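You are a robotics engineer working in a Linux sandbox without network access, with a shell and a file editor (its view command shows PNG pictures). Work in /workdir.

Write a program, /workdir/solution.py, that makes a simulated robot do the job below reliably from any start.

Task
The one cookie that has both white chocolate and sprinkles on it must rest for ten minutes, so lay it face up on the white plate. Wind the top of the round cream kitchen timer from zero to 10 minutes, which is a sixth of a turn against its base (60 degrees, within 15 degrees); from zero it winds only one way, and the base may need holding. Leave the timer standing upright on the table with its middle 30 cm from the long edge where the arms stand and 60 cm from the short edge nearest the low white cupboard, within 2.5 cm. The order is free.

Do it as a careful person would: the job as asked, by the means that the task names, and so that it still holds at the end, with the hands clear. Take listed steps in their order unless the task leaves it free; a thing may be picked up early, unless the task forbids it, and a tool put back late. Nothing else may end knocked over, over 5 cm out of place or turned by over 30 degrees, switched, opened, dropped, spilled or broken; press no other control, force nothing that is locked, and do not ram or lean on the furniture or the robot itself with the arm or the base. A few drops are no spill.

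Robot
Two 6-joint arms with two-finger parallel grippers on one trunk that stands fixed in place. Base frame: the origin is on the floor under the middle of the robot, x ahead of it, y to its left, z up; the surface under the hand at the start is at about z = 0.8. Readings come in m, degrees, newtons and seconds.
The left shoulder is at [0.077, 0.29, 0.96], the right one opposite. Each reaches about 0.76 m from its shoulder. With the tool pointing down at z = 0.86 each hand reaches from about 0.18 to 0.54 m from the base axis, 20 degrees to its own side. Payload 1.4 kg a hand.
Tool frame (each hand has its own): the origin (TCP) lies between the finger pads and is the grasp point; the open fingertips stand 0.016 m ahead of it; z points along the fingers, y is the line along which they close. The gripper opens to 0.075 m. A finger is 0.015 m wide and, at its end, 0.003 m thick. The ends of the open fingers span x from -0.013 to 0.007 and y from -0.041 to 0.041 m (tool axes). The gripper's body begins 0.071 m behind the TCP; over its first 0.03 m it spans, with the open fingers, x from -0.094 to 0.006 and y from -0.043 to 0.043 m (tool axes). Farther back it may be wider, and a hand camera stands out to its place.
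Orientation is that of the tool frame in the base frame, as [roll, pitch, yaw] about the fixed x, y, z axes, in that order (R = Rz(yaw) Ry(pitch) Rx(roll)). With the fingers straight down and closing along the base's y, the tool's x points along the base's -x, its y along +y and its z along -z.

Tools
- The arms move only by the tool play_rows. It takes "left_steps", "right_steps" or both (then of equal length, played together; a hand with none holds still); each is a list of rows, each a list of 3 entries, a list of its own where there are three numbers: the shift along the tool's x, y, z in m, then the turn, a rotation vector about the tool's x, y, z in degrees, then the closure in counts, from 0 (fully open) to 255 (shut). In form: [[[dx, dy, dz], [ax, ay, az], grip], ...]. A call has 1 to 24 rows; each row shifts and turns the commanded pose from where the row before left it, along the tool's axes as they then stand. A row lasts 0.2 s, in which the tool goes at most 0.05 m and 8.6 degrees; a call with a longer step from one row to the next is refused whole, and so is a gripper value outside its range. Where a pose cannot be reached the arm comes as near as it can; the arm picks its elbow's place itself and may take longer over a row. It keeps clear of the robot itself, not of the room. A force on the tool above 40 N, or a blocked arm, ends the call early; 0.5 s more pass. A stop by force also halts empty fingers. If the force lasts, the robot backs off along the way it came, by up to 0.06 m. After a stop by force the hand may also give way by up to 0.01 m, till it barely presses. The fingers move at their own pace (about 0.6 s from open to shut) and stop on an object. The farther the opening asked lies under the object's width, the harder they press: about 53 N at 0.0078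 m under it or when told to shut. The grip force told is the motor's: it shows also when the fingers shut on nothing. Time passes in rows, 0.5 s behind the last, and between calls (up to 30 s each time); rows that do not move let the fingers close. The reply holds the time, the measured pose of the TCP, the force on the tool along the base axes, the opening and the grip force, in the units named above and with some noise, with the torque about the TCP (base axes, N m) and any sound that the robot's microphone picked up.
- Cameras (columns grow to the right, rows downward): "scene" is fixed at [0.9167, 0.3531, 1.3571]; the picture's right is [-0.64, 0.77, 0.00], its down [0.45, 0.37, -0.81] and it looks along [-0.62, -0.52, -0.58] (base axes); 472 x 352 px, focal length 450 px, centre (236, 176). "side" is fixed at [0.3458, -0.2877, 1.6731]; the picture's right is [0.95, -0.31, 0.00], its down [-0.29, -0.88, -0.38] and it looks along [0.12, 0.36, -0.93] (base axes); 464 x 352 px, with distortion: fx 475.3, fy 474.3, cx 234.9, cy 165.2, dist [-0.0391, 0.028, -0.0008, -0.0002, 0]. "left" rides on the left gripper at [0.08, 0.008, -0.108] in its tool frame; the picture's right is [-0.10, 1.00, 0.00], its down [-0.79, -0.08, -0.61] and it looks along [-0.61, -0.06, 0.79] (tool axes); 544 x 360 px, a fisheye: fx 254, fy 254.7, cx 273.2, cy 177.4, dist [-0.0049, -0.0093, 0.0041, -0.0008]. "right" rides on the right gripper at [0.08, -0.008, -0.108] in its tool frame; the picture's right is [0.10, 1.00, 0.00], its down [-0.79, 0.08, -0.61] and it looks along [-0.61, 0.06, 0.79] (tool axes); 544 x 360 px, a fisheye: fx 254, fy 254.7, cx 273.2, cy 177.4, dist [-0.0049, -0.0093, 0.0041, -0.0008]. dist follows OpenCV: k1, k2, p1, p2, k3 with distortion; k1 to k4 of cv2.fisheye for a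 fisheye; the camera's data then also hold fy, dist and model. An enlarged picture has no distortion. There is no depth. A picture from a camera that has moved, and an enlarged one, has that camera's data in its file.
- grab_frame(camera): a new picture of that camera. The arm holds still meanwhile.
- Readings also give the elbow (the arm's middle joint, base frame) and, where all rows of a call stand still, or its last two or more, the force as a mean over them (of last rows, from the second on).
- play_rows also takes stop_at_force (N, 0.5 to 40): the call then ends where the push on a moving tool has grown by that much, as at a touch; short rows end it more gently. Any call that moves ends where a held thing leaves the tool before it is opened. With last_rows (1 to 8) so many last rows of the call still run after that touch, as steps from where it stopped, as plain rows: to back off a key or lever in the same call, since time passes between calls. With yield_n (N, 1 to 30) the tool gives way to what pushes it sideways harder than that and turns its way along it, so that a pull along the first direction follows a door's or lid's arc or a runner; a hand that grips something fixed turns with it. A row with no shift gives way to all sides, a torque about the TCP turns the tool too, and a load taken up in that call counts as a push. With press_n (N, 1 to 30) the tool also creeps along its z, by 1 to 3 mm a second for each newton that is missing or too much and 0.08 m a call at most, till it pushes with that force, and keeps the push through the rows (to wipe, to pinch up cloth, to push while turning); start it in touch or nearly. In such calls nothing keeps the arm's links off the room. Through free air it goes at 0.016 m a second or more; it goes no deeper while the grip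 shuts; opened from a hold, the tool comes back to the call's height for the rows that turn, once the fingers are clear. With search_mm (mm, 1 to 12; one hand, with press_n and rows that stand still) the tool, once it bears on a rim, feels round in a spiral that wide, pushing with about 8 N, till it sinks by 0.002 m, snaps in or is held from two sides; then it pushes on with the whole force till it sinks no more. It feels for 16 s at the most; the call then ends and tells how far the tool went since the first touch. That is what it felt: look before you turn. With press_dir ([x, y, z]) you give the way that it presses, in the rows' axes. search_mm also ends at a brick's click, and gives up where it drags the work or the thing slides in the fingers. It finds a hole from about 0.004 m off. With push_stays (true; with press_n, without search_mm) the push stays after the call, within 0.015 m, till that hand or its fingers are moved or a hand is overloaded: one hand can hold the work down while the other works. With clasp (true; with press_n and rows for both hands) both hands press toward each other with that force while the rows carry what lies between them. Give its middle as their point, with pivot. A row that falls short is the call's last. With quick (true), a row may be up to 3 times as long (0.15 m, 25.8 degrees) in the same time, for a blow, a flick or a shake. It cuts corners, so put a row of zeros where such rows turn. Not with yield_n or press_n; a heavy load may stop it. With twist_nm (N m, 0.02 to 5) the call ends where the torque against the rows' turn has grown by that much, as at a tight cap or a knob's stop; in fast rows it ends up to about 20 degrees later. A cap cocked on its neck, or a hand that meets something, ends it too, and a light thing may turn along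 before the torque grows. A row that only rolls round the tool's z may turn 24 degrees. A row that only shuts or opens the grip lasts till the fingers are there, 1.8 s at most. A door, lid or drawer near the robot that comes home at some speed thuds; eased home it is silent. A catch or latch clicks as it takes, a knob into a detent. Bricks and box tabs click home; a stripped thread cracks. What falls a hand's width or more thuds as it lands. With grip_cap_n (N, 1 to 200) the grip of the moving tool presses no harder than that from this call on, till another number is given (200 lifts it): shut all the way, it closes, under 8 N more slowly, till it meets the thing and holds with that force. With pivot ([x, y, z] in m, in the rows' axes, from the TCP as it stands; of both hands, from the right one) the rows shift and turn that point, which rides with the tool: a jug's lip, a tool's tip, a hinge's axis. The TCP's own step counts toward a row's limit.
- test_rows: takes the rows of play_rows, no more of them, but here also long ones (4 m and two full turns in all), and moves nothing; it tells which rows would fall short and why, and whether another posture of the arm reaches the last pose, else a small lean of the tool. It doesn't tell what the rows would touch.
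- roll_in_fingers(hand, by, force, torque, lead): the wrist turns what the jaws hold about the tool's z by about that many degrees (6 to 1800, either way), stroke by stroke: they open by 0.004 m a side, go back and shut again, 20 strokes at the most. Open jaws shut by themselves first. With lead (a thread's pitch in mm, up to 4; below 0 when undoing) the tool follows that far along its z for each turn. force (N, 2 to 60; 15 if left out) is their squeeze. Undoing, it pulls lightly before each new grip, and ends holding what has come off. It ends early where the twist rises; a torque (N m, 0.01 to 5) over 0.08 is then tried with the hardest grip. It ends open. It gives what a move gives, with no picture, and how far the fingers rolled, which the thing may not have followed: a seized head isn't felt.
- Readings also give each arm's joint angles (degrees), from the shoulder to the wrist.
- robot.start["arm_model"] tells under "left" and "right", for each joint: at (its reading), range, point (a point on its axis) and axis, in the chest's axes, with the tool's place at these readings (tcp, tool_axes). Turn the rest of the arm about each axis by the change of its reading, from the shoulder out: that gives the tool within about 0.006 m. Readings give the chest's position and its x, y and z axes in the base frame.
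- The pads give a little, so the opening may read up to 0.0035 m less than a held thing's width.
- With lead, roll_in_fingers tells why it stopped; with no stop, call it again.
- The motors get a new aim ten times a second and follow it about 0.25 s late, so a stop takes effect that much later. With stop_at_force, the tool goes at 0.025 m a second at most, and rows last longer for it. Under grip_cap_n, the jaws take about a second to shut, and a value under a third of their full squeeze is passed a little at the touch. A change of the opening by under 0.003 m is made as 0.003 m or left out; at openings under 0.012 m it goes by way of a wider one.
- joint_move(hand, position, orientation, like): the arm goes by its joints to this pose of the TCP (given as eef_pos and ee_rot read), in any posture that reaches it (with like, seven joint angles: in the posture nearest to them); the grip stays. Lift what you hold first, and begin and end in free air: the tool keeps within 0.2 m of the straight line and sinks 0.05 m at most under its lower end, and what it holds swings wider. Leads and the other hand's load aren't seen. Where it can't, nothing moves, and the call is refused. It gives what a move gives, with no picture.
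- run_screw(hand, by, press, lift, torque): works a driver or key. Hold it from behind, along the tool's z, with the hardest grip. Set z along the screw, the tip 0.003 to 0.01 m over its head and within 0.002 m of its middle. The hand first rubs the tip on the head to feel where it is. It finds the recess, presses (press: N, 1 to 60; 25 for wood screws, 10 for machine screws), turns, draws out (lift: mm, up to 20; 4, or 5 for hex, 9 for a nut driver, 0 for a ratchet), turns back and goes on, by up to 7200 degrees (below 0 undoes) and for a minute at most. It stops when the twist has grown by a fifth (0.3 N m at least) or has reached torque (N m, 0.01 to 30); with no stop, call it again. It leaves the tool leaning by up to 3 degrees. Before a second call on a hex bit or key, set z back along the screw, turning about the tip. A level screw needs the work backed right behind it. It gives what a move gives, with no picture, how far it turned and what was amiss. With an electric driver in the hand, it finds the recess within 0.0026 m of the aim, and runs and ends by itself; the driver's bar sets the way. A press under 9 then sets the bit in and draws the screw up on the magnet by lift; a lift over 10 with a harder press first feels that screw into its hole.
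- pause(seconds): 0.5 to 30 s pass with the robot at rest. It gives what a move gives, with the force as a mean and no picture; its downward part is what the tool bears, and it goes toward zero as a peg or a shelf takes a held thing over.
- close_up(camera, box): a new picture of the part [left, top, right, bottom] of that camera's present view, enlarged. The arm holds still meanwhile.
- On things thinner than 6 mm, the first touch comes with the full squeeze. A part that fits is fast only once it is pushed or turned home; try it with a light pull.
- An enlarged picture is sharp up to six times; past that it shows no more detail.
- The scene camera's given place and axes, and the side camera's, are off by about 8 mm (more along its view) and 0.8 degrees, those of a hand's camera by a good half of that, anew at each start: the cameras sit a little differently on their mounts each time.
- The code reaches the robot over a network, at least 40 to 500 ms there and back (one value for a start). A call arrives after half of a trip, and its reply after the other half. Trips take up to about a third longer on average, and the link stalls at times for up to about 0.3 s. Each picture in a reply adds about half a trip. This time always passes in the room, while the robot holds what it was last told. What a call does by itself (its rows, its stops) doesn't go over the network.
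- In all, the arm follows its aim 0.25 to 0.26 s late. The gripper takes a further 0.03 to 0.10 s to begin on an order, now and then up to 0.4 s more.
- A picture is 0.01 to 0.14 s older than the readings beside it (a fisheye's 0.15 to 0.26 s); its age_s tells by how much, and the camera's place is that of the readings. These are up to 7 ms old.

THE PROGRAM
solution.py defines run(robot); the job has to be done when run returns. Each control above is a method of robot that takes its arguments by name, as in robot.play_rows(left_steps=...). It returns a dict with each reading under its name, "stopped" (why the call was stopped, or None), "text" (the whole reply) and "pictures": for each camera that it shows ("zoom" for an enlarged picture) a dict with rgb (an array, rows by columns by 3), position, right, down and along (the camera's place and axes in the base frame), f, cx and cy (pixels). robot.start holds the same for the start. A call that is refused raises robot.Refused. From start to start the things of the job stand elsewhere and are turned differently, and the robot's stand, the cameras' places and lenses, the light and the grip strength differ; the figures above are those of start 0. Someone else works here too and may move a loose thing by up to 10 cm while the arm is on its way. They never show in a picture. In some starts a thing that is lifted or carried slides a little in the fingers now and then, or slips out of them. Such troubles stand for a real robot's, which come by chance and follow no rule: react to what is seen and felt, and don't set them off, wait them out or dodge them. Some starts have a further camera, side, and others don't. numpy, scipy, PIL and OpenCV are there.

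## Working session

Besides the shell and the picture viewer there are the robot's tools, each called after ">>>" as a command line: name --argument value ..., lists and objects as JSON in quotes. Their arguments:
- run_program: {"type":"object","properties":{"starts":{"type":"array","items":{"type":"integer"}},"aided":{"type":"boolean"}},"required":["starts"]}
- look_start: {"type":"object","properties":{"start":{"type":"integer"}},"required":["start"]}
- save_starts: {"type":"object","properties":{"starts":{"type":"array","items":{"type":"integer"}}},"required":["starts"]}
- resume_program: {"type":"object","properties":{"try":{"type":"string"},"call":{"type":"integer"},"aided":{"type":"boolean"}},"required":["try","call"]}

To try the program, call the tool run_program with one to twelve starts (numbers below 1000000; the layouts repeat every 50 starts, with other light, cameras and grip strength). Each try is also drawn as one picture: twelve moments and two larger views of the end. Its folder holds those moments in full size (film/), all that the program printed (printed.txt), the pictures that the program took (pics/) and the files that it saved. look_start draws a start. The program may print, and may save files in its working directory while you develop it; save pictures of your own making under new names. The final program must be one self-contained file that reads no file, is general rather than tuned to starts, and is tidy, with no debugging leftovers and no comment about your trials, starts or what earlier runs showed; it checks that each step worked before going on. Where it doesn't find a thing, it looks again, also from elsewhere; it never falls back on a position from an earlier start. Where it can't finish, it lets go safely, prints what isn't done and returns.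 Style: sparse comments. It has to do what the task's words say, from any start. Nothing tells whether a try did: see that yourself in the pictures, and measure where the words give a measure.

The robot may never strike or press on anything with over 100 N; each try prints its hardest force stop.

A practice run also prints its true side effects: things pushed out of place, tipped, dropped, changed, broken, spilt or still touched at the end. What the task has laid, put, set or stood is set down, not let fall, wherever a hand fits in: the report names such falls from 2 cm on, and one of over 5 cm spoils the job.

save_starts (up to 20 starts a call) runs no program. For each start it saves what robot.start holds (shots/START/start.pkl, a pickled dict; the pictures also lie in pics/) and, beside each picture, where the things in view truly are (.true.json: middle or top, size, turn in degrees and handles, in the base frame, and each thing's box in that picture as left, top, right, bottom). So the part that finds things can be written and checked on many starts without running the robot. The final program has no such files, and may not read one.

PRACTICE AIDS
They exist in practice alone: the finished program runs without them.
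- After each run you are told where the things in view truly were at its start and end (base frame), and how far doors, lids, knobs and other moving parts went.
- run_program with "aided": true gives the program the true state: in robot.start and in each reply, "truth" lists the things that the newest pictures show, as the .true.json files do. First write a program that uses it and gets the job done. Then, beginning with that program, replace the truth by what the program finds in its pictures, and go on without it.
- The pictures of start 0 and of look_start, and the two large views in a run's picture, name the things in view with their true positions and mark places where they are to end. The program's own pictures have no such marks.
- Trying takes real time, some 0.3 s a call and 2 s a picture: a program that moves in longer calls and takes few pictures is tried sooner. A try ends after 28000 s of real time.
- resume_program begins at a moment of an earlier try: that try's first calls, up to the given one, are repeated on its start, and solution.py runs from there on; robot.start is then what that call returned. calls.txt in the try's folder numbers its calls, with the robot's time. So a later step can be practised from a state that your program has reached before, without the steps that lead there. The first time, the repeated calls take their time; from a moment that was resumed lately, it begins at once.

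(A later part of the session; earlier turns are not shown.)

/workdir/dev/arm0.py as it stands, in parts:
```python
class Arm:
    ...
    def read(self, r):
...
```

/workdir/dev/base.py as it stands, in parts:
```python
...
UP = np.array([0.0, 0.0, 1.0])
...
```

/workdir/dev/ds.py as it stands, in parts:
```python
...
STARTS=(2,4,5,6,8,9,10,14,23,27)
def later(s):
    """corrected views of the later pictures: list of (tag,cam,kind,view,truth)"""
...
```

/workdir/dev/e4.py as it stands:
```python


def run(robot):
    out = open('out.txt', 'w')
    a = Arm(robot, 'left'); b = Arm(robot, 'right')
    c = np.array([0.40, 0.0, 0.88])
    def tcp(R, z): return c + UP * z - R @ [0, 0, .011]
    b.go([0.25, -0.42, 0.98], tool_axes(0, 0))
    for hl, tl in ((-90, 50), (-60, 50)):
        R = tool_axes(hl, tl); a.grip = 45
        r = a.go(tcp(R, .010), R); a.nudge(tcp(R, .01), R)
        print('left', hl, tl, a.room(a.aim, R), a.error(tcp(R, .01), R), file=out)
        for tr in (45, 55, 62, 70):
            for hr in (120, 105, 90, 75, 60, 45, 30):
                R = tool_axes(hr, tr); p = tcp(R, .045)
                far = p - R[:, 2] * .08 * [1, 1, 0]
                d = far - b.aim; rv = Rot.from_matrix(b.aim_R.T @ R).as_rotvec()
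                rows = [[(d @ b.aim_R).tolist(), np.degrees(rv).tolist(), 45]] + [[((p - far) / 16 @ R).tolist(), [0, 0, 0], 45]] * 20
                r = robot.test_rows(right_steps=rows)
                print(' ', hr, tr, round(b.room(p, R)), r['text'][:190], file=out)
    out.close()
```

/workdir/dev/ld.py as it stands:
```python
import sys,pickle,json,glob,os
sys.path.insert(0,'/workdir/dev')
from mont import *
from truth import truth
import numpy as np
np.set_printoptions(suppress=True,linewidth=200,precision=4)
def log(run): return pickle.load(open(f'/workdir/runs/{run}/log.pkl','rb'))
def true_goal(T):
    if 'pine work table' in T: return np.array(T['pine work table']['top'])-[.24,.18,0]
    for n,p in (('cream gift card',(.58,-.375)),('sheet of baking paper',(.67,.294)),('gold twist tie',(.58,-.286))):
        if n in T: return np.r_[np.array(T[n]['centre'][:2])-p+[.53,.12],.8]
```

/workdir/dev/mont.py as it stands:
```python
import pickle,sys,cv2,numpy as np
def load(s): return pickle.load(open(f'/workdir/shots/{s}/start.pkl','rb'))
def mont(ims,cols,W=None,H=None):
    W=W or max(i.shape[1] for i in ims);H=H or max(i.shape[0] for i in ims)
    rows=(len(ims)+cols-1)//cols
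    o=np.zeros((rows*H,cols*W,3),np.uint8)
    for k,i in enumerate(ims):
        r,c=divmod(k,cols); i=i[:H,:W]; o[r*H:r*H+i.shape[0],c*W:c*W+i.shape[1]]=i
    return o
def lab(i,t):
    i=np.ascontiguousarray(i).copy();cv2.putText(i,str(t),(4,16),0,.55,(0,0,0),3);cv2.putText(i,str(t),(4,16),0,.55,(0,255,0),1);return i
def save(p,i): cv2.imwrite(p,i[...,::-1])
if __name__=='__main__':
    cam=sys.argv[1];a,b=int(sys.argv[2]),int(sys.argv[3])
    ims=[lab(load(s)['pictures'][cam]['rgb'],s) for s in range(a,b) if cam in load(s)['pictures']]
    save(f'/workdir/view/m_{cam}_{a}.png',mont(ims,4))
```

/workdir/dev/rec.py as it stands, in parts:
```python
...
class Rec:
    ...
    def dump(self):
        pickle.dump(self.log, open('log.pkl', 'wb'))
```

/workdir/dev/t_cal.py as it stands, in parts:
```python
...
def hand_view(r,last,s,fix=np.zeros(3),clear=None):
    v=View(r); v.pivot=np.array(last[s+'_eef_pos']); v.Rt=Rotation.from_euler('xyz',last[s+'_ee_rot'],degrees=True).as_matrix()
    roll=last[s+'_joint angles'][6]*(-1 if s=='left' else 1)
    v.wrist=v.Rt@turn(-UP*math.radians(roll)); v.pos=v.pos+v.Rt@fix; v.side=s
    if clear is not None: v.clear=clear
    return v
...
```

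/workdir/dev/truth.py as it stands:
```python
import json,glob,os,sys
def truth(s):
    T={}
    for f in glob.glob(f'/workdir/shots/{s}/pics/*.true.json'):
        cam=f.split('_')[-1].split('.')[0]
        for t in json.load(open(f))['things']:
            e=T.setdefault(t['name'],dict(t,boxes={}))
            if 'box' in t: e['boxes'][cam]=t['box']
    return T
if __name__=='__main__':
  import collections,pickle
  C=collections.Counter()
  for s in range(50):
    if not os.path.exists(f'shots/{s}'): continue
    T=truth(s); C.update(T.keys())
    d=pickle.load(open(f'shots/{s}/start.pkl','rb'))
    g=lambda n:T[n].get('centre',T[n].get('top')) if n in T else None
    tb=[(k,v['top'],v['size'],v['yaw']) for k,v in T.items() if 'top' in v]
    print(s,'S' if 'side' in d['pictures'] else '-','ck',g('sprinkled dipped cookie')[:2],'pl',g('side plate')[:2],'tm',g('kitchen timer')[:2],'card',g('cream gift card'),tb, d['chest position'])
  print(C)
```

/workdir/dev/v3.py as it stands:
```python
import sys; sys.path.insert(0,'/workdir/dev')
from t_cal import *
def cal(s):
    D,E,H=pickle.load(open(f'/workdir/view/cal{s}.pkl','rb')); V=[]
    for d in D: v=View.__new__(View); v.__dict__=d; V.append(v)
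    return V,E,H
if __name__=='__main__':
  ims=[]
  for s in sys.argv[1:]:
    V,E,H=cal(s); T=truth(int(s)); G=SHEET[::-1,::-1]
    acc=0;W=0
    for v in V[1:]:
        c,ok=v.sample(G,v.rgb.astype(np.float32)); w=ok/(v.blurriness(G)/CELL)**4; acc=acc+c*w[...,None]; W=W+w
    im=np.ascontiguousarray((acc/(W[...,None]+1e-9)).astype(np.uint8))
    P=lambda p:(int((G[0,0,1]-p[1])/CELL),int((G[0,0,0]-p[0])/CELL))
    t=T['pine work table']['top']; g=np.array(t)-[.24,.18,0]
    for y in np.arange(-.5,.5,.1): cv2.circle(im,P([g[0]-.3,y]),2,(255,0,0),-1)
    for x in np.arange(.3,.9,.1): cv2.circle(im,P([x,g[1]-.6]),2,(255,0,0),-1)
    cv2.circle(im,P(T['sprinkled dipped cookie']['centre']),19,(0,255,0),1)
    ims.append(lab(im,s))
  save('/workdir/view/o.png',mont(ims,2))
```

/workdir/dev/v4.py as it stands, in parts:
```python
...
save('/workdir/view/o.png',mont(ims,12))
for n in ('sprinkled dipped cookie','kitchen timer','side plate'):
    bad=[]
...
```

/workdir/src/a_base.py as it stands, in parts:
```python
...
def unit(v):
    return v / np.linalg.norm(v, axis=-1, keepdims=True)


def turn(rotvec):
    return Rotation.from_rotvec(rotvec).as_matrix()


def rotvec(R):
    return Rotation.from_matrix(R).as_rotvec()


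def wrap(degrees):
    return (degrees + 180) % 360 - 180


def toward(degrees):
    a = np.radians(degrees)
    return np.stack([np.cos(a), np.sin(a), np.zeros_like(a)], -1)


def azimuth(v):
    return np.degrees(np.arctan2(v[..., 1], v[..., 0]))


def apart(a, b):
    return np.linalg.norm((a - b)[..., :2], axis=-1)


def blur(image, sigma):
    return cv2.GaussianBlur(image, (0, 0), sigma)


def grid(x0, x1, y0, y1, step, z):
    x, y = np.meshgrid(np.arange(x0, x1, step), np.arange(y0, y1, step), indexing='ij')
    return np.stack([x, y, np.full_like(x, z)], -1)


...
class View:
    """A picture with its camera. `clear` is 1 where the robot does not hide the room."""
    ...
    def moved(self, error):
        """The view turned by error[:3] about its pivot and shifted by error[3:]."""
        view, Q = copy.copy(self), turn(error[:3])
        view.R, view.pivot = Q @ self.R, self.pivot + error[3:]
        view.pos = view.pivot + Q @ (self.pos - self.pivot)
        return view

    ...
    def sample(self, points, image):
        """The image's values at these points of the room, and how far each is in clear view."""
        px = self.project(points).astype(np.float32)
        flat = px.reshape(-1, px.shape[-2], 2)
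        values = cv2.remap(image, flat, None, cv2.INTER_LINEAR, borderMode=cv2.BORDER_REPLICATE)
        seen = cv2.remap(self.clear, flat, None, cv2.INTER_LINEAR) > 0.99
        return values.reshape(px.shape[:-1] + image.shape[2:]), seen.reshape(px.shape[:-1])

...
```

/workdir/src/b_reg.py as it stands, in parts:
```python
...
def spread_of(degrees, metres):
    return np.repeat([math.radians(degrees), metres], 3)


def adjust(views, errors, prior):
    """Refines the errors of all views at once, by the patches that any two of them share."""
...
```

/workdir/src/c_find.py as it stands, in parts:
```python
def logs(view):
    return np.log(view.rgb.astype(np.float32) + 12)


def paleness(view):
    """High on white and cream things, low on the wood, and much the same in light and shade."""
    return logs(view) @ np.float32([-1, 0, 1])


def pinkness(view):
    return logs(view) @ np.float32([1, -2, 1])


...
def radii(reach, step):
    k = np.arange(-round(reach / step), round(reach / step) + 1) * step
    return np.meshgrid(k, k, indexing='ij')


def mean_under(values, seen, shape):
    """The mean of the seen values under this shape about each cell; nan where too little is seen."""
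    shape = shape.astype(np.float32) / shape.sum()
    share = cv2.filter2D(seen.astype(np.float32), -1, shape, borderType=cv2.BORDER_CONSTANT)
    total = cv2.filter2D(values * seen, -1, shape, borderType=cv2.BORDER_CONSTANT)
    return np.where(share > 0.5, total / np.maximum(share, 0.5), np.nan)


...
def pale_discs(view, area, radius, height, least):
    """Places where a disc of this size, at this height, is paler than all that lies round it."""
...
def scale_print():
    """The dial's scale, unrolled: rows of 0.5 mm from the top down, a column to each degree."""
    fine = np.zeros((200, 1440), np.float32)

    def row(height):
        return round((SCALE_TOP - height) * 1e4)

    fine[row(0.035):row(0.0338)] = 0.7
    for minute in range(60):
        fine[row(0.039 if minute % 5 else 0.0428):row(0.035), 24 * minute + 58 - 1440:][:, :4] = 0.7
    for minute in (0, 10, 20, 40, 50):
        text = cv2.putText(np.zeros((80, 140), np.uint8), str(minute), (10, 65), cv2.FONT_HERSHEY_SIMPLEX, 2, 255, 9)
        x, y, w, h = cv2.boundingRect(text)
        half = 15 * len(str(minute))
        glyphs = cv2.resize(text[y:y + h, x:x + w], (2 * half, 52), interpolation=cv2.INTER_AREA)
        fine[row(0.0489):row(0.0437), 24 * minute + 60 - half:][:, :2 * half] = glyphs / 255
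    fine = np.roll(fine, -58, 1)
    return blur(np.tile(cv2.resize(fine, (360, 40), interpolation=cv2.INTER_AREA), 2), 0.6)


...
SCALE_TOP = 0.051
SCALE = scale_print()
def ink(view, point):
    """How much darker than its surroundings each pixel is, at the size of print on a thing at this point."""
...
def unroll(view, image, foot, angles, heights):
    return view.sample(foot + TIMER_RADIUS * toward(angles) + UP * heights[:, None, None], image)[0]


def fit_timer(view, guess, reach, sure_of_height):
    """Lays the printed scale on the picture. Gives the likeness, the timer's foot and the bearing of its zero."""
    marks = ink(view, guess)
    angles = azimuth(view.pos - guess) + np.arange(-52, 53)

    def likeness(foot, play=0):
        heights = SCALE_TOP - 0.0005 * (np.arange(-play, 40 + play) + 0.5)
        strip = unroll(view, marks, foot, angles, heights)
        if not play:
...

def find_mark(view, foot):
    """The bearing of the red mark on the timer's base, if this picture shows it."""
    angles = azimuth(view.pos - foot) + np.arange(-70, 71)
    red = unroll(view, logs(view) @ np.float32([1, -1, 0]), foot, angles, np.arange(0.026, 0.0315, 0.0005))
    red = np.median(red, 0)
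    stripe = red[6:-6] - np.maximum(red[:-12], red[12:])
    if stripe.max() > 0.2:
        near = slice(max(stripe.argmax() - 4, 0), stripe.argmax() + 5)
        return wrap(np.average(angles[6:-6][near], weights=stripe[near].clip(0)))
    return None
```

```bash
cd /workdir; python - <<'E'
s=open('src/c_find.py').read()
a=s.index("def fit_timer"); b=s.index("def find_mark")
s=s[:a]+'''def fit_timer(view, guess, reach, height_doubt):
    """Lays the printed scale on the picture. Gives the likeness and the middle of the timer's foot."""
    marks = ink(view, guess)
    angles = azimuth(view.pos - guess) + np.arange(-52, 53)

    def likeness(foot, play=0):
        strip = unroll(view, marks, foot, angles, SCALE_TOP - 0.0005 * (np.arange(-play, 40 + play) + 0.5))
        return np.array([cv2.matchTemplate(SCALE, strip[k:k + 40], cv2.TM_CCOEFF_NORMED).max()
                         for k in range(2 * play + 1)])

    def cost(foot):
        return 0.01 * ((foot[2] - TABLE_Z) / height_doubt) ** 2 - likeness(foot)[0]

    def polish(foot):
        ray = unit(foot + UP * 0.04 - view.pos)
        foot = min((foot + ray * k for k in np.arange(-0.05, 0.05, 0.003)), key=cost)
        simplex = foot + np.array([0 * UP, ray * 0.003, across * 0.002, UP * 0.0005])
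        return minimize(cost, foot, method='Nelder-Mead', options=dict(initial_simplex=simplex, xatol=2e-4, fatol=1e-3)).x

    ray = unit(guess + UP * 0.04 - view.pos)
    across = unit(np.cross(ray, UP))
    play = round((reach * abs(ray[2]) / np.linalg.norm(ray[:2]) + 2 * height_doubt) / 0.0005)
    trials = []
    for side in np.arange(-reach, reach + 1e-4, 0.002):
        scores = likeness(guess + across * side, play)
        trials.append((scores.max(), guess + across * side + UP * 0.0005 * (play - scores.argmax())))
    trials.sort(key=lambda trial: -trial[0])
    foot = min((polish(foot) for _, foot in trials[:3]), key=cost)
    return likeness(foot)[0], foot


def zero_likeness(view, foot):
    """For each whole degree of bearing, how well the numerals fit with their zero there."""
    first = round(azimuth(view.pos - foot)) - 60
    strip = unroll(view, ink(view, foot), foot, first + np.arange(121), SCALE_TOP - 0.0005 * (np.arange(30) + 0.5))
    scores = cv2.matchTemplate(SCALE[:30], strip, cv2.TM_CCOEFF_NORMED)[0]
    return scores[(first - np.arange(360)) % 360]


'''+s[b:]
s=s.replace("np.tile(cv2.resize(fine, (360, 40), interpolation=cv2.INTER_AREA), 2), 0.6)","np.tile(cv2.resize(fine, (360, 40), interpolation=cv2.INTER_AREA), 2), 0.6)[:, :480]")
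s+='''

def cookie_scores(view, area, step, floor):
    """For each place: how plainly it shows a round rim, a chocolate half, and sprinkles on that half."""
    points = grid(*area, step, floor + 0.0035)
    colour, seen = view.sample(points, logs(view))
    colour = blur(colour, 0.0007 / step)
    slope = np.sqrt(sum((np.gradient(colour, step * 1000, axis=k) ** 2).sum(-1) for k in (0, 1)))
    edge = np.tanh(slope / 0.08)
    x, y = radii(0.05, step)
    ray = points.mean((0, 1)) - view.pos
    forward = unit(ray[:2])
    stretch = 1 + min(0.12 * np.linalg.norm(ray[:2]) / abs(ray[2]), 0.35)
    r = np.hypot((x * forward[0] + y * forward[1]) / stretch, x * forward[1] - y * forward[0])
    rim = mean_under(edge, seen, abs(r - 0.0245) < 0.003) - mean_under(edge, seen, abs(r - 0.032) < 0.003)
    pale, seen = view.sample(points + UP * 0.004, paleness(view))
    pink, _ = view.sample(points + UP * 0.005, pinkness(view))
    topping = np.full(rim.shape, -9.0)
    for way in toward(np.arange(0, 360, 30)):
        ahead = x * way[0] + y * way[1]
        bare, dipped = (np.hypot(x, y) < 0.021) & (ahead < -0.002), (np.hypot(x, y) < 0.022) & (ahead > 0.007)
        heap = np.hypot(x - 0.014 * way[0], y - 0.014 * way[1]) < 0.007
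        chocolate = mean_under(pale, seen, dipped & ~heap) - mean_under(pale, seen, bare)
        sprinkles = mean_under(pink, seen, heap) - mean_under(pink, seen, dipped & ~heap)
        golden = mean_under(pale, seen, abs(np.hypot(x, y) - 0.04) < 0.005) - mean_under(pale, seen, bare)
        topping = np.fmax(topping, np.minimum(np.minimum(chocolate, sprinkles * 1.5), golden * 2 + 0.1))
    return points, rim, topping
'''
open('src/c_find.py','w').write(s)
E
cat > dev/t_f1.py <<'E'
import sys; sys.path.insert(0,'/workdir/dev')
from ds import *
exec(open('/workdir/src/c_find.py').read())
rng=np.random.default_rng(0)
for s in STARTS:
    for t_,c,n,v,T in later(s):
        if t_=='timer' and n=='close_up':
          for k in range(2):
            p=T['kitchen timer']*[1,1,0]+UP*.8; t=time.time()
            sc,foot=fit_timer(v,p+np.r_[rng.uniform(-.012,.012,2),0],.016,.002 if c=='scene' else .01)
            scores=zero_likeness(v,foot);k=scores.argmax(); far=abs(wrap(np.arange(360)-k))>4
            m=find_mark(v,foot)
            print(s,c,round(sc,2),((foot-p)*1000).round(1),wrap(k),scores.max().round(2),round(scores[far].max(),2),m and round(m),round(time.time()-t,1),end=' | ')
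          print()
E
cat > dev/t_f2.py <<'E'
import sys; sys.path.insert(0,'/workdir/dev')
from ds import *
exec(open('/workdir/src/c_find.py').read())
for s in STARTS:
    V=cal(s)[0]; T0=truth(s)
    row=[(v,T['sprinkled dipped cookie']) for t,c,n,v,T in later(s) if t=='cookie']
    p=np.array(T0['sprinkled dipped cookie']['centre'])
    for v,p in [(V[0],p),(V[1],p),(V[4],p)]+row:
        P,rim,top=cookie_scores(v,(p[0]-.06,p[0]+.06,p[1]-.06,p[1]+.06),.001,.8)
        k=np.nan_to_num(rim,nan=-1).argmax(); j=top.argmax()
        print('%.2f %.2f %.2f'%(rim.flat[k],top.flat[k],top.max()),((P.reshape(-1,3)[k]-p)[:2]*1000).round().astype(int),end=' | ')
    print(s)
E
export OMP_NUM_THREADS=1 OPENBLAS_NUM_THREADS=1; python dev/t_f1.py > /tmp/a.txt 2>&1 & python dev/t_f2.py; wait; cat /tmp/a.txt
```

```text
0.40 0.25 0.31 [2 2] | 0.43 0.24 0.30 [2 2] | 0.38 0.31 0.34 [2 1] | 0.40 0.26 0.41 [1 4] | 0.35 0.39 0.39 [1 1] | 0.34 0.34 0.38 [1 1] | 2
0.46 0.28 0.35 [3 2] | 0.41 0.31 0.42 [3 1] | 0.31 0.30 0.35 [2 0] | 0.36 0.27 0.41 [4 1] | 0.28 0.26 0.36 [-2 -2] | 0.31 0.25 0.32 [-2 -1] | 4
0.46 0.26 0.33 [2 2] | 0.02 -9.00 -9.00 [23 24] | 0.43 0.21 0.30 [-1  2] | 0.41 0.41 0.47 [2 2] | 0.41 0.30 0.33 [-2  0] | 0.43 0.15 0.31 [-3  0] | 5
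0.51 0.20 0.28 [ 1 -2] | 0.39 0.27 0.37 [ 2 -1] | 0.37 0.30 0.37 [ 1 -2] | 0.39 0.35 0.41 [ 2 -2] | 0.30 0.38 0.42 [ 0 -2] | 0.32 0.34 0.41 [1 0] | 6
0.44 0.37 0.39 [ 3 -2] | 0.45 0.32 0.35 [ 3 -2] | 0.51 0.18 0.25 [ 3 -3] | 0.42 0.43 0.50 [ 3 -3] | 0.46 0.15 0.29 [ 1 -3] | 0.46 0.15 0.25 [ 1 -4] | 8
0.39 0.24 0.31 [3 2] | 0.36 0.28 0.36 [4 2] | 0.39 0.25 0.36 [3 1] | 0.35 0.38 0.42 [4 2] | 0.36 0.32 0.37 [ 3 -1] | 0.39 0.12 0.37 [ 0 -2] | 9
0.43 0.22 0.29 [2 0] | 0.44 0.17 0.32 [1 2] | 0.32 0.29 0.37 [0 0] | 0.34 0.39 0.46 [ 1 -2] | 0.35 0.31 0.39 [0 0] | 0.34 0.32 0.42 [17 18] | 10
0.47 0.21 0.33 [5 6] | 0.43 0.21 0.31 [2 6] | 0.45 0.29 0.32 [4 3] | 0.38 0.34 0.44 [5 6] | 0.33 0.35 0.38 [4 4] | 0.34 0.39 0.41 [4 4] | 14
0.52 0.31 0.34 [1 3] | 0.45 0.25 0.30 [-1  3] | 0.43 0.04 0.30 [-1  1] | 0.45 0.32 0.38 [2 4] | 0.35 0.21 0.37 [-3  0] | 0.39 -0.01 0.34 [-4 -1] | 23
0.52 0.21 0.35 [2 0] | 0.54 -9.00 0.19 [-1 -1] | 0.30 0.18 0.27 [-6 -3] | 0.42 0.21 0.45 [2 1] | 0.35 0.25 0.29 [-2 -3] | 0.42 0.17 0.28 [-4 -3] | 27
2 scene 0.77 [1.1 0.3 0.3] 8 0.73 0.68 None 1.2 | 2 scene 0.78 [ 1.1  0.1 -0.1] 8 0.74 0.69 None 1.3 | 
2 left 0.87 [0.9 1.4 0.5] 8 0.78 0.61 None 1.0 | 2 left 0.87 [0.9 1.5 0.6] 8 0.8 0.62 None 1.0 | 
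4 scene 0.75 [2.2 0.1 0.1] -49 0.75 0.59 None 1.3 | 4 scene 0.76 [2.4 0.3 0.5] -48 0.74 0.59 None 1.3 | 
4 left 0.86 [ 1.9  1.4 -0.2] -47 0.75 0.56 None 0.8 | 4 left 0.87 [ 1.7  1.2 -0. ] -48 0.78 0.57 None 0.9 | 
5 scene 0.85 [ 0.8 -0.6  0.4] 157 0.75 0.59 None 0.9 | 5 scene 0.84 [ 0.7 -0.6  0.3] 157 0.77 0.61 None 1.2 | 
5 left 0.87 [-0.   0.4  0.2] 158 0.74 0.59 158 1.1 | 5 left 0.86 [-0.6  0.5  0.3] 158 0.77 0.6 158 1.0 | 
6 scene 0.85 [-1.3 -1.  -0.3] -177 0.78 0.63 None 1.2 | 6 scene 1.0 [-9.9 19.5 -0. ] 127 0.22 0.2 None 1.2 | 
6 left 0.85 [-0.3 -0.6 -0.1] -177 0.74 0.62 -176 1.3 | 6 left 0.85 [-0.2 -1.  -0.2] -177 0.8 0.68 -177 1.2 | 
8 scene 0.86 [ 2.8 -2.5  0.8] -63 0.79 0.67 -63 0.9 | 8 scene 0.86 [ 2.8 -2.4  0.8] -63 0.81 0.7 -63 1.0 | 
8 left 0.88 [-34.1  16.    1.1] -63 0.79 0.61 None 1.4 | 8 left 0.86 [-34.2  15.5   1. ] -64 0.73 0.57 None 1.1 | 
9 scene 0.77 [2.4 1.1 0.4] 163 0.78 0.74 None 1.0 | 9 scene 0.78 [2.4 1.1 0.4] 163 0.79 0.74 None 1.0 | 
9 left 0.86 [1.9 1.6 1.1] 162 0.8 0.68 162 1.2 | 9 left 0.86 [1.8 1.7 1.1] 162 0.79 0.67 162 1.1 | 
10 scene 0.82 [ 1.  -0.2  0.3] 86 0.75 0.56 None 1.2 | 10 scene 0.83 [ 0.8 -0.1 -0.1] 86 0.76 0.55 None 1.2 | 
10 left 0.85 [0.4 1.1 0.8] 86 0.79 0.67 86 1.1 | 10 left 0.85 [1.  1.  0.6] 87 0.79 0.64 87 1.0 | 
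14 scene 0.79 [2.9 2.5 0.5] -82 0.73 0.7 None 1.2 | 14 scene 0.79 [2.9 2.7 0.9] -82 0.77 0.72 None 1.3 | 
14 left 0.86 [ 13.6  -0.2 -15.7] -81 0.79 0.73 None 0.8 | 14 left 0.86 [ 13.7  -0.2 -15.7] -81 0.77 0.72 None 0.9 | 
23 scene 0.82 [ 1.3 -0.1 -0.4] -167 0.8 0.73 None 1.0 | 23 scene 0.82 [ 1.2  0.1 -0.1] -167 0.8 0.72 None 1.1 | 
23 left 0.84 [-15.3  12.4   1.1] -164 0.79 0.67 -163 1.1 | 23 left 0.84 [-15.4  12.6   1.2] -164 0.73 0.61 -163 1.2 | 
27 scene 0.74 [ 1.4 -1.1  0.2] -171 0.75 0.56 None 1.6 | 27 scene 0.74 [ 1.4 -1.1  0.2] -171 0.76 0.56 None 1.3 | 
27 left 0.86 [ 1.3 -0.7  0.6] -171 0.76 0.65 -171 1.0 | 27 left 0.86 [ 1.5 -0.9  0.5] -171 0.76 0.64 -171 1.0 | 
```

```bash
cd /workdir; cat > dev/t_j.py <<'E'
import sys; sys.path.insert(0,'/workdir/dev')
from ds import *
def jac(m,chest,q):
    P=np.array(m['point'])+chest; A=np.array(m['axis']); tcp=np.array(m['tcp'])+chest
    P=np.vstack([P,tcp])
    for i in range(7):
        Q=turn(A[i]*math.radians(q[i]-m['at'][i])); P[i+1:]=(P[i+1:]-P[i])@Q.T+P[i]; A[i+1:]=A[i+1:]@Q.T
    return np.vstack([A.T,np.cross(A,P[7]-P[:7]).T])[:,[0,1,3,4,5,6]],P[7]
for s in STARTS:
    V,E,H=cal(s); L=log(f'012_start{s}'); st=L[0][2]; last=st; D={'left':[],'right':[]}
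    LV=[v for t,c,n,v,T in later(s) if c!='scene' and n=='grab_frame']; SV={c:[v for v in V[1:] if v.side==c] for c in D}
    for n,kw,r in L:
        if 'left_eef_pos' in r: last=r
        if n=='grab_frame' and kw['camera'] in D:
            c=kw['camera']; raw=hand_view(r['pictures'][c],last,c,H[c]['fix']); v=SV[c].pop(0) if kw['tag']=='survey' else LV.pop(0)
            e=np.r_[rotvec(v.R@raw.R.T),v.pivot-raw.pivot]
            J,p=jac(st['arm_model'][c],np.array(st['chest position']),last[c+'_joint angles'])
            D[c].append((J,e))
    for c in D:
        d=D[c][:3] if (s,c)==(14,'left') else D[c][:5]
        W=1/spread_of(.3,.0015)
        x=np.linalg.lstsq(np.vstack([J*W[:,None] for J,e in d]),np.concatenate([e*W for J,e in d]),rcond=None)[0]
        R=np.array([e-J@x for J,e in D[c]]); Ee=np.array([e for J,e in d])
        print(s,c[0],np.degrees(x).round(1),'rot res',np.degrees(R[:5,:3]).std(0).round(1),'pos res',(R[:,3:]*1000).round().astype(int).tolist(),'raw rms',(np.sqrt((Ee[:,3:]**2).mean(0))*1000).round())
E
python dev/t_j.py
```

```text
2 l [ 0.6 -0.8  1.  -0.9  0.7 -2.7] rot res [0.4 0.4 0.3] pos res [[1, -4, 0], [-2, -1, 0], [1, -1, 3], [-2, 2, -1], [0, 2, 0], [0, 1, -2]] raw rms [2. 2. 2.]
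2 r [ 0.8  0.4 -0.5  0.2  1.2 -4.1] rot res [0.2 0.1 0.2] pos res [[2, 0, 1], [-2, 2, 0], [0, 4, 0], [2, -1, 0], [1, -2, -1]] raw rms [3. 1. 1.]
4 l [ 0.1 -0.9  1.3 -1.4  0.  -1.8] rot res [0.2 0.2 0.3] pos res [[1, -1, 1], [-2, -3, 1], [2, -4, 5], [0, 2, -2], [-1, 3, -3], [-1, 1, -5]] raw rms [1. 3. 2.]
4 r [-0.4 -2.5  3.  -3.1 -2.3 -2.3] rot res [0.3 0.4 0.3] pos res [[0, 1, 0], [-4, 0, -2], [2, -2, 4], [-1, -1, -1], [0, 0, -1]] raw rms [2. 2. 4.]
5 l [ 0.9 -1.3  1.9 -1.8  2.7  3.9] rot res [0.2 0.1 0.2] pos res [[0, -1, 2], [-3, -2, 1], [2, -1, 5], [-1, 2, -3], [-1, 2, -4], [-1, 7, -9]] raw rms [3. 3. 2.]
5 r [ 0.5 -1.6  1.7 -1.8  0.3 -1.4] rot res [0.2 0.2 0.2] pos res [[1, 3, 0], [-2, 2, -2], [2, -1, 2], [-1, -2, 0], [-1, -2, 1]] raw rms [2. 2. 4.]
6 l [-0.6  2.7 -3.1  4.1 -0.  -1.1] rot res [0.2 0.2 0.2] pos res [[4, 3, 0], [1, -3, 3], [3, -8, -1], [-1, 3, -1], [-1, 3, 1], [2, 4, 2]] raw rms [2. 7. 4.]
6 r [-0.6  1.9 -2.   2.8 -0.2 -3.2] rot res [0.2 0.4 0.2] pos res [[3, -1, 1], [1, 5, 2], [4, 7, -1], [2, -5, 0], [0, -4, 1]] raw rms [3. 8. 4.]
8 l [-0.8  1.6 -2.   2.6 -1.6 -3.3] rot res [0.1 0.3 0.4] pos res [[4, 3, 0], [0, -4, 2], [4, -7, 1], [-2, 5, -1], [0, 3, 0], [2, 2, 1]] raw rms [2. 6. 2.]
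8 r [-1.2 -0.4  0.3  0.4 -2.2  1.3] rot res [0.2 0.5 0.7] pos res [[0, -2, 0], [-2, 3, 1], [8, 0, 2], [-2, -3, 0], [-2, -3, 0]] raw rms [4. 4. 2.]
9 l [ 0.1 -2.3  2.6 -2.7 -0.2 -0.6] rot res [0.  0.1 0.1] pos res [[0, -2, -1], [-3, -1, -2], [1, 1, 4], [0, 1, 0], [0, 1, -1], [-1, -2, -4]] raw rms [1. 2. 4.]
9 r [-0.1 -0.7  0.4 -0.4 -0.6  0.3] rot res [0.2 0.1 0.1] pos res [[0, 2, 0], [-1, 2, -1], [2, -1, 2], [-1, -2, 0], [-2, -2, 0]] raw rms [1. 2. 3.]
10 l [-0.4  1.1 -1.3  2.   0.3  0.8] rot res [0.2 0.2 0.4] pos res [[2, 0, 0], [0, -4, 2], [2, -5, 1], [0, 4, -1], [1, 3, 0], [1, 2, -1]] raw rms [1. 5. 2.]
10 r [ 0.2  0.9 -0.9  1.5  0.8 -2.3] rot res [0.2 0.2 0.2] pos res [[2, 1, 1], [1, 2, 1], [3, 5, 1], [1, -3, 0], [0, -4, -1]] raw rms [1. 4. 2.]
14 l [ 0.2 -4.7  5.8 -6.  -0.6  0.4] rot res [0.2 0.3 0.2] pos res [[-2, -3, -2], [-7, 1, -4], [3, 7, 5], [8, 2, -20], [4, 4, -25], [-8, 8, -21]] raw rms [3. 5. 4.]
14 r [-0.4  2.5 -3.2  3.1  0.  -1.7] rot res [0.3 0.1 0.1] pos res [[2, 2, 1], [0, 5, 2], [-1, 11, 0], [4, -3, 0], [2, -5, -2]] raw rms [5. 5. 5.]
23 l [ 1.  -1.8  1.8 -1.9  1.7 -1.5] rot res [0.1 0.1 0.2] pos res [[1, -2, -2], [-2, 0, -2], [0, 1, 2], [-1, 2, 1], [-1, 0, 1], [-2, 1, -4]] raw rms [1. 2. 4.]
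23 r [ 0.2 -0.1  0.2  0.   0.4 -0.5] rot res [0.1 0.2 0.2] pos res [[2, 0, 1], [-1, 1, 0], [1, 3, 1], [0, -1, 0], [-1, -2, 0]] raw rms [1. 2. 1.]
27 l [-0.3  0.8 -1.1  1.4 -0.3  0.7] rot res [0.1 0.1 0.1] pos res [[1, 1, 0], [1, -2, 1], [2, -3, 1], [-1, 3, -1], [-2, 2, 0], [1, 1, -1]] raw rms [1. 3. 3.]
27 r [-0.2 -1.7  1.8 -1.8 -0.3  0.1] rot res [0.1 0.1 0.2] pos res [[0, 0, -1], [-2, 1, -2], [2, 0, 2], [0, -2, 1], [0, -1, 1]] raw rms [1. 1. 3.]
```

```bash
cd /workdir; cat > dev/t_j2.py <<'E'
import sys; sys.path.insert(0,'/workdir/dev')
from ds import *
exec(open('/workdir/src/c_find.py').read())
exec(open('/workdir/dev/t_j.py').read().split('for s in STARTS')[0])
OUT={}
for s in map(int,sys.argv[1:]):
    V,E,H=cal(s); L=log(f'012_start{s}'); st=L[0][2]; last=st; raws=[]; E=[]; T={}
    LV=[v for t,c,n,v,T in later(s) if c!='scene' and n=='grab_frame']; SV={c:[v for v in V[1:] if v.side==c] for c in H}
    for n,kw,r in L:
        if 'left_eef_pos' in r: last=r
        if n=='grab_frame' and kw['camera']=='scene': sc=View(r['pictures']['scene']); sc.clear=V[0].clear; e0=np.r_[rotvec(V[0].R@sc.R.T),V[0].pos-sc.pos]
        if n=='grab_frame' and kw['camera'] in H:
            c=kw['camera']; raw=hand_view(r['pictures'][c],last,c,H[c]['fix'],H[c]['clear']); v=SV[c].pop(0) if kw['tag']=='survey' else LV.pop(0)
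            raw.J=jac(st['arm_model'][c],np.array(st['chest position']),last[c+'_joint angles'])[0]; raw.tag=kw['tag']; raw.q=last[c+'_joint angles']
            raws.append(raw); E.append(np.r_[rotvec(v.R@raw.R.T),v.pivot-raw.pivot])
    keep=[k for k,v in enumerate(raws) if not(s in(14,) and v.tag=='timer') and not (s==5 and k==8)]
    raws=[sc]+[raws[k] for k in keep]; E=[e0]+[E[k] for k in keep]
    W=1/spread_of(1,.03)
    def prior(x): return np.r_[x[0]/spread_of(.8,.008),(x[1:,3:]/.01).ravel()]
    E=adjust(raws,E,prior)
    P=[v.moved(e) for v,e in zip(raws,E)]
    # free similarity of the map + joint offsets
    def res(x):
        Q=turn(UP*x[0]); o=np.array([.5,0,.8]); out=[]
        for v,p in zip(raws[1:],P[1:]):
            e=np.r_[rotvec(Q@p.R@v.R.T),o+Q@(p.pivot-o)*(1+x[1])+[x[2],x[3],0]-v.pivot]
            out.append(e-v.J@(x[4:10] if v.side=='left' else x[10:16]))
        return np.array(out)
    x=least_squares(lambda x:np.r_[(res(x)/spread_of(.3,.0015)).ravel(),x[4:]/.07],np.zeros(16),x_scale=.01).x
    R=res(x)
    print(s,'map',np.degrees(x[0]).round(1),x[1].round(3),(x[2:4]*1000).round(),np.degrees(x[4:]).round(1))
    print('   rot',np.degrees(R[:,:3]).std(0).round(2),'pos',(R[:,3:]*1000).round().astype(int).tolist())
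    pickle.dump(([v.__dict__ for v in raws],[v.__dict__ for v in P]),open(f'/workdir/view/ba{s}.pkl','wb'))
E
export OMP_NUM_THREADS=1 OPENBLAS_NUM_THREADS=1; python dev/t_j2.py 2 4 5 6 8 > /tmp/a.txt 2>&1 & python dev/t_j2.py 9 10 14 23 27; wait; cat /tmp/a.txt
```

```text
9 map -0.9 -0.015 [ 4. -8.] [ 0.7 -0.7  0.2 -1.9 -0.2 -0.7 -0.9 -0.8  0.4 -0.4 -0.6  0.2]
   rot [0.16 0.1  0.11] pos [[1, 1, 0], [-1, 2, -1], [3, 0, 2], [2, 0, 0], [-1, -1, -1], [2, -2, 3], [-1, 2, 0], [0, 2, 0], [-1, -1, -2], [-1, -2, 0], [-2, -2, 0]]
10 map -0.0 0.002 [-8.  1.] [ 0.  -0.6  0.8  1.6  0.5  1.3  0.8 -0.6  0.8  1.3  0.9 -1.8]
   rot [0.28 0.18 0.29] pos [[1, 1, 0], [-1, -1, -1], [1, 1, 1], [1, 0, 0], [-2, -1, 1], [1, 0, 2], [0, 1, 0], [1, 2, -1], [-1, -1, -2], [0, 0, 1], [-1, -1, 0]]
14 map -2.9 0.015 [  9. -31.] [ 2.9  0.3 -1.9 -3.4 -0.8  0.2 -3.6 -0.2  0.3  2.3 -0.  -2. ]
   rot [0.21 0.15 0.16] pos [[-1, 1, 2], [0, 1, 1], [2, 1, 3], [1, 1, -1], [-1, -1, 0], [0, 0, 1], [0, -1, -2], [0, -2, -4]]
23 map -1.0 0.001 [ 2. -9.] [ 1.7 -0.6 -0.1 -1.2  1.6 -1.7 -0.8 -0.9  1.1 -0.1  0.3 -0.6]
   rot [0.13 0.18 0.18] pos [[1, 1, 1], [-1, 1, -1], [2, 1, 2], [2, -1, 0], [0, -1, 0], [1, 0, 2], [-1, 2, 1], [-1, 0, 1], [-1, 0, -2], [-1, -1, 0], [-1, -2, -1]]
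27 map 0.5 -0.007 [-2.  3.] [-0.6  0.3 -0.7  1.6 -0.4  0.6  0.  -1.8  1.6 -1.5 -0.4  0.1]
   rot [0.11 0.12 0.14] pos [[0, 0, 0], [-1, 1, -2], [2, 0, 2], [1, 1, 1], [0, -1, 2], [3, -1, 3], [-2, 3, -1], [-2, 2, -1], [0, -1, -2], [0, -2, 1], [-1, -2, 0]]
2 map -1.2 0.019 [ 4. -6.] [ 0.8  0.7 -1.7  0.3  0.6 -3.2 -0.1 -0.  -0.4  0.5  1.1 -4.3]
   rot [0.23 0.27 0.22] pos [[1, 1, 1], [-1, 1, 0], [0, 0, 1], [0, -3, 0], [1, -2, 2], [1, 0, 2], [-2, 2, -1], [0, 2, 0], [1, 0, -1], [1, 0, -1], [0, -1, -2]]
4 map 0.0 0.006 [6. 2.] [-0.4  0.4 -0.9 -0.5 -0.2 -2.4 -0.6 -1.5  1.3 -2.5 -2.3 -2.3]
   rot [0.2  0.32 0.28] pos [[1, 1, 0], [-2, 1, 0], [2, -1, 3], [0, 2, 1], [-1, -2, 3], [3, -3, 4], [-1, 2, -2], [-2, 2, -2], [0, -1, -3], [-1, -2, -1], [0, -1, -1]]
5 map 0.0 0.01 [ 7. -2.] [ 0.6  0.7 -1.5 -0.5  2.5  3.4 -0.3 -0.3 -0.5 -0.9  0.2 -1.9]
   rot [0.14 0.25 0.17] pos [[1, 2, 1], [0, 2, 0], [2, -1, 1], [0, 2, 1], [0, -2, 2], [1, -2, 3], [-1, 1, -2], [-1, 1, -2], [-1, -2, 0], [-2, -2, 0]]
6 map 0.3 0.019 [-11.   3.] [-0.5 -0.4  1.   3.2  0.1 -0.7  0.5 -0.1  0.6  2.3 -0.  -2.8]
   rot [0.19 0.15 0.15] pos [[0, 0, 1], [-1, 1, 0], [1, 0, 1], [0, -1, 0], [-1, -2, 0], [1, 0, 1], [-1, 1, 1], [0, 1, 0], [1, 1, -1], [0, -1, 0], [0, 0, -1]]
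8 map -0.0 -0.008 [-13.   7.] [-1.1 -1.3  1.8  1.8 -1.6 -3.2  0.1 -1.8  2.1  0.1 -2.   2.1]
   rot [0.16 0.41 0.55] pos [[0, 0, -1], [-3, 2, -1], [5, -1, 3], [1, 1, -1], [-4, -2, -1], [4, -1, 3], [-1, 3, 1], [0, 2, 0], [-1, -1, -2], [-2, -2, 0], [0, -2, 0]]
```

```bash
cd /workdir; sed -i 's/floor + 0.0035)/floor + 0.002)/; s/points + UP \* 0.004, paleness/points + UP * 0.0055, paleness/; s/points + UP \* 0.005, pinkness/points + UP * 0.0065, pinkness/' src/c_find.py
cat > dev/t_f3.py <<'E'
import sys; sys.path.insert(0,'/workdir/dev')
from ds import *
exec(open('/workdir/src/c_find.py').read())
def peaks(score, points, least, gap):
    score, found = np.nan_to_num(score, nan=-9.0), []
    while score.max() > least and len(found) < 6:
        point = points.reshape(-1, 3)[score.argmax()]
        found.append(np.r_[point[:2], score.max()])
        score[apart(points, point) < gap] = -9
    return found
def rep(c,p):
    ok=[k for k,q in enumerate(c) if apart(q,p)<.03]; no=[q for q in c if apart(q,p)>=.03]
    return ('#%d %.2f %2.0fmm'%(ok[0],c[ok[0]][2],apart(c[ok[0]],p)*1000) if ok else 'MISS        ')+(' /%.2f'%no[0][2] if no else ' /    ')
for s in range(int(sys.argv[1]),40,2):
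    v=View(load(s)['pictures']['scene']); T=truth(s); t=time.time()
    red=blur(v.rgb[...,0].astype(np.float32),1); v.clear=cv2.erode((red>.35*np.percentile(red,75)).astype(np.float32),np.ones((3,3)))
    g=true_goal(T); g=np.array([.53,.12]) if g is None else g
    area=(g[0]-.3,g[0]+.36,g[1]-.6,g[1]+.3)
    P,rim,top=cookie_scores(v,area,.002,.8)
    c=peaks(np.minimum(rim*.7,top),P,0,.03)
    print(s,'ck',rep(c,np.array(T['sprinkled dipped cookie']['centre'])),'| tm',rep(pale_discs(v,area,.029,.055,0),np.array(T['kitchen timer']['centre'])),'| pl',rep(pale_discs(v,area,.084,.018,0),np.array(T['side plate']['centre'])),round(time.time()-t,1))
E
export OMP_NUM_THREADS=1 OPENBLAS_NUM_THREADS=1; python dev/t_f3.py 0 > /tmp/a.txt 2>&1 & python dev/t_f3.py 1; wait; cat /tmp/a.txt
```

```text
1 ck #0 0.30 18mm /0.14 | tm #0 0.30 25mm /0.24 | pl #0 0.44  8mm /0.06 3.6
3 ck #0 0.27 14mm /0.15 | tm #0 0.40  4mm /0.29 | pl #0 0.47 12mm /0.09 2.7
5 ck #0 0.29 13mm /0.14 | tm #2 0.21  7mm /0.25 | pl #0 0.44 11mm /0.09 2.5
7 ck #0 0.26  9mm /0.14 | tm #0 0.21  4mm /0.16 | pl #0 0.41  6mm /0.19 2.5
9 ck #0 0.23 15mm /0.13 | tm #0 0.25 12mm /0.20 | pl #0 0.43 10mm /0.08 2.2
11 ck #0 0.26 14mm /0.12 | tm #0 0.32 19mm /0.24 | pl #0 0.43 13mm /0.07 2.4
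13 ck #0 0.24 18mm /0.11 | tm #0 0.30 17mm /0.25 | pl #0 0.44 18mm /0.12 2.3
15 ck MISS         /0.22 | tm MISS         /0.28 | pl #0 0.46 29mm /0.18 3.4
17 ck #0 0.29 10mm /0.14 | tm #2 0.27 17mm /0.31 | pl #0 0.47  9mm /0.15 2.4
19 ck #0 0.24  6mm /0.15 | tm #1 0.24  4mm /0.24 | pl #0 0.43  4mm /0.07 2.6
21 ck #0 0.26 14mm /0.14 | tm #3 0.11  7mm /0.29 | pl #0 0.44 13mm /0.05 2.8
23 ck #0 0.32 21mm /0.11 | tm #0 0.28 20mm /0.26 | pl #0 0.43 28mm /0.14 2.9
25 ck #0 0.25 27mm /0.12 | tm #1 0.23 21mm /0.26 | pl #0 0.43 23mm /0.18 2.3
27 ck #0 0.26  9mm /0.11 | tm #0 0.33 10mm /0.28 | pl #0 0.43  3mm /0.06 2.4
29 ck #0 0.24  8mm /0.19 | tm #3 0.21  7mm /0.28 | pl #0 0.45  9mm /0.09 2.3
31 ck #0 0.28 19mm /0.16 | tm #1 0.25 23mm /0.33 | pl #0 0.50 12mm /0.23 2.3
33 ck #0 0.28 10mm /0.14 | tm #0 0.27 27mm /0.25 | pl #0 0.47  7mm /0.07 2.5
35 ck #0 0.29  7mm /0.21 | tm #0 0.23 29mm /0.20 | pl #0 0.38 17mm /0.08 2.7
37 ck #0 0.28  6mm /0.16 | tm #2 0.23  7mm /0.30 | pl #0 0.48  5mm /0.06 2.9
39 ck #0 0.31 16mm /0.11 | tm #0 0.28  7mm /0.28 | pl #0 0.45  9mm /0.07 2.9
0 ck #0 0.26  6mm /0.18 | tm #2 0.23 13mm /0.31 | pl #0 0.47  7mm /0.06 2.8
2 ck #0 0.27 12mm /0.14 | tm #0 0.19 11mm /0.18 | pl #0 0.39 15mm /0.05 2.9
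4 ck #0 0.28  3mm /0.14 | tm #1 0.27  4mm /0.27 | pl #0 0.48  7mm /0.07 2.6
6 ck #0 0.24 24mm /0.14 | tm #0 0.31 22mm /0.23 | pl #0 0.46 15mm /0.22 2.4
8 ck #0 0.19 16mm /0.11 | tm #0 0.31 11mm /0.27 | pl #0 0.45  9mm /0.09 2.4
10 ck #0 0.25 28mm /0.11 | tm #0 0.22 25mm /0.20 | pl #0 0.44 19mm /0.20 2.2
12 ck #0 0.30 12mm /0.14 | tm #0 0.35 26mm /0.30 | pl #0 0.49 12mm /0.10 2.4
14 ck #0 0.28  8mm /0.15 | tm #0 0.36 14mm /0.25 | pl #0 0.47  9mm /0.09 3.6
16 ck #0 0.25 21mm /0.16 | tm #0 0.26 19mm /0.25 | pl #0 0.43 12mm /0.19 2.6
18 ck #0 0.21  3mm /0.16 | tm #0 0.33  4mm /0.25 | pl #0 0.54  6mm /0.20 3.4
20 ck #0 0.26 20mm /0.13 | tm #0 0.22 25mm /0.19 | pl #0 0.39 16mm /0.20 3.2
22 ck #0 0.26  8mm /0.15 | tm #0 0.25  5mm /0.22 | pl #0 0.48  4mm /0.21 3.0
24 ck #0 0.34 11mm /0.13 | tm #0 0.25 26mm /0.24 | pl #0 0.44 10mm /0.06 2.9
26 ck #0 0.24  5mm /0.13 | tm #0 0.23  5mm /0.19 | pl #0 0.43  4mm /0.19 2.3
28 ck MISS         /0.19 | tm #2 0.24 19mm /0.28 | pl #0 0.45 10mm /0.20 2.2
30 ck #0 0.31 11mm /0.18 | tm #3 0.22 22mm /0.25 | pl #0 0.47 13mm /0.08 2.3
32 ck #0 0.17 17mm /0.10 | tm #3 0.17 16mm /0.41 | pl #0 0.48 16mm /0.08 3.1
34 ck #0 0.22 17mm /0.14 | tm #1 0.27 23mm /0.28 | pl #0 0.47 18mm /0.16 2.7
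36 ck #0 0.29 14mm /0.17 | tm #1 0.23 15mm /0.23 | pl #0 0.42 10mm /0.08 3.1
38 ck #0 0.28  7mm /0.11 | tm #0 0.32 26mm /0.31 | pl #0 0.47  2mm /0.06 2.5
```

```bash
cd /workdir; python - <<'E'
import sys; sys.path.insert(0,'/workdir/dev')
from ld import *
L=log('012_start2')
for n,kw,r in L[:4]: print(n,list(r.keys()),list(r['pictures']))
print(L[1][2]['text'])
print(L[0][2]['arm_model']['left']['range'])
E
grep -n "grip_cap\|255" dev/e3.py dev/e4.py | head -20
```

```text
start ['stopped', 'text', 'time_s', 'left_eef_pos', 'left_ee_rot', 'left_wrist_force', 'left_wrist_torque', 'left_opening', 'left_finger_force', 'left_joint angles', 'left_elbow', 'right_eef_pos', 'right_ee_rot', 'right_wrist_force', 'right_wrist_torque', 'right_opening', 'right_finger_force', 'right_joint angles', 'right_elbow', 'chest position', 'chest axes', 'truth', 'pictures', 'arm_model'] ['scene', 'right', 'left', 'side']
play_rows ['stopped', 'text', 'time_s', 'left_eef_pos', 'left_ee_rot', 'left_wrist_force', 'left_wrist_torque', 'left_opening', 'left_finger_force', 'left_joint angles', 'left_elbow', 'right_eef_pos', 'right_ee_rot', 'right_wrist_force', 'right_wrist_torque', 'right_opening', 'right_finger_force', 'right_joint angles', 'right_elbow', "left joints allow a turn about the tool's z of", 'chest position', 'chest axes', 'truth', 'pictures'] []
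play_rows ['stopped', 'text', 'time_s', 'left_eef_pos', 'left_ee_rot', 'left_wrist_force', 'left_wrist_torque', 'left_opening', 'left_finger_force', 'left_joint angles', 'left_elbow', 'right_eef_pos', 'right_ee_rot', 'right_wrist_force', 'right_wrist_torque', 'right_opening', 'right_finger_force', 'right_joint angles', 'right_elbow', "right joints allow a turn about the tool's z of", 'chest position', 'chest axes', 'truth', 'pictures'] []
grab_frame ['stopped', 'text', 'taken', 'truth', 'pictures'] ['right']
time_s: 1.8
left_eef_pos: [0.2113, 0.3808, 0.9689]
left_ee_rot: [179.6, -0.3, -179.9]
left_wrist_force: [5.7, 0.6, 2.3]
left_wrist_torque: [0.04, 0.0, 0.07]
left_opening: 0.075
left_finger_force: 0.2
left_joint angles: [-22.1, -13.2, 0.0, 118.8, 74.5, 90.5, -22.1]
left_elbow: [0.023, 0.2851, 1.2171]
right_eef_pos: [0.2916, -0.1619, 1.0288]
right_ee_rot: [179.6, 0.1, -180.0]
right_wrist_force: [0.7, -0.7, 0.0]
right_wrist_torque: [-0.01, -0.02, 0.0]
right_opening: 0.075
right_finger_force: 0.0
right_joint angles: [26.4, 8.6, 0.0, 84.1, 87.0, 89.7, 26.5]
right_elbow: [0.1129, -0.273, 1.2211]
left joints allow a turn about the tool's z of: [100.0, -150.0]
chest position: [-0.0002, -0.0001, 0.9599]
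chest axes: [[1.0, 0.0, 0.0], [0.0, 1.0, 0.0], [0.0, 0.0, 1.0]]
[[-148.0, 173.0], [-88.0, 118.0], [0.0, 0.0], [2.0, 175.0], [-88.0, 88.0], [2.0, 178.0], [-118.0, 118.0]]
dev/e3.py:11:        for ax, sg, grip in ((1, 1, 0), (1, -1, 0), (0, 1, 0), (0, 1, 140), (1, 1, 255)):
```

```bash
cd /workdir; python - <<'E'
import sys; sys.path.insert(0,'/workdir/dev')
from ld import *
P=np.array([load(s)['left_eef_pos']+load(s)['left_ee_rot']+load(s)['right_eef_pos']+load(s)['right_ee_rot'] for s in range(40)])
print(P[:8]); print(P.min(0),P.max(0))
E
grep -n "play\|go(" dev/e4.py | head -30; tail -30 runs/011*/printed.txt | cut -c1-220 | head -40
```

```text
[[   0.3122    0.1184    0.9915 -179.6       0.     -180.        0.3135   -0.1159    0.9912 -179.9       0.4    -179.8   ]
 [   0.3127    0.1168    0.9914 -179.7       0.3     179.7       0.3077   -0.1268    0.9913  179.4       0.     -179.8   ]
 [   0.2972    0.1517    0.9909 -180.        0.1     179.8       0.2916   -0.1619    1.0288  179.6       0.1    -180.    ]
 [   0.3266    0.2208    0.9911 -179.7       0.     -180.        0.3097   -0.126     0.9908 -179.7       0.3    -179.8   ]
 [   0.2455    0.1175    1.0309 -179.6      -0.2     179.8       0.2989   -0.144     0.9906  179.9      -0.6    -179.8   ]
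 [   0.3131    0.1172    0.9913  179.8       0.2     179.8       0.2543   -0.4752    1.0224 -179.4       0.      179.7   ]
 [   0.3312    0.2155    0.9771 -179.4       0.4    -180.        0.3184   -0.0964    0.9769  179.4       0.     -179.9   ]
 [   0.325     0.2262    0.9909  179.7       0.4    -179.9       0.3154   -0.1109    0.9908 -179.8       0.3    -179.8   ]]
[   0.2455    0.0731    0.9762 -180.       -0.8    -180.        0.2425   -0.4791    0.9765 -180.       -0.6    -180.    ] [  0.3341   0.2431   1.0313 180.       0.6    180.       0.3432  -0.0359   1.034  180.       1.3    179.9   ]
8:    b.go([0.25, -0.42, 0.98], tool_axes(0, 0))
11:        r = a.go(tcp(R, .010), R); a.nudge(tcp(R, .01), R)
```

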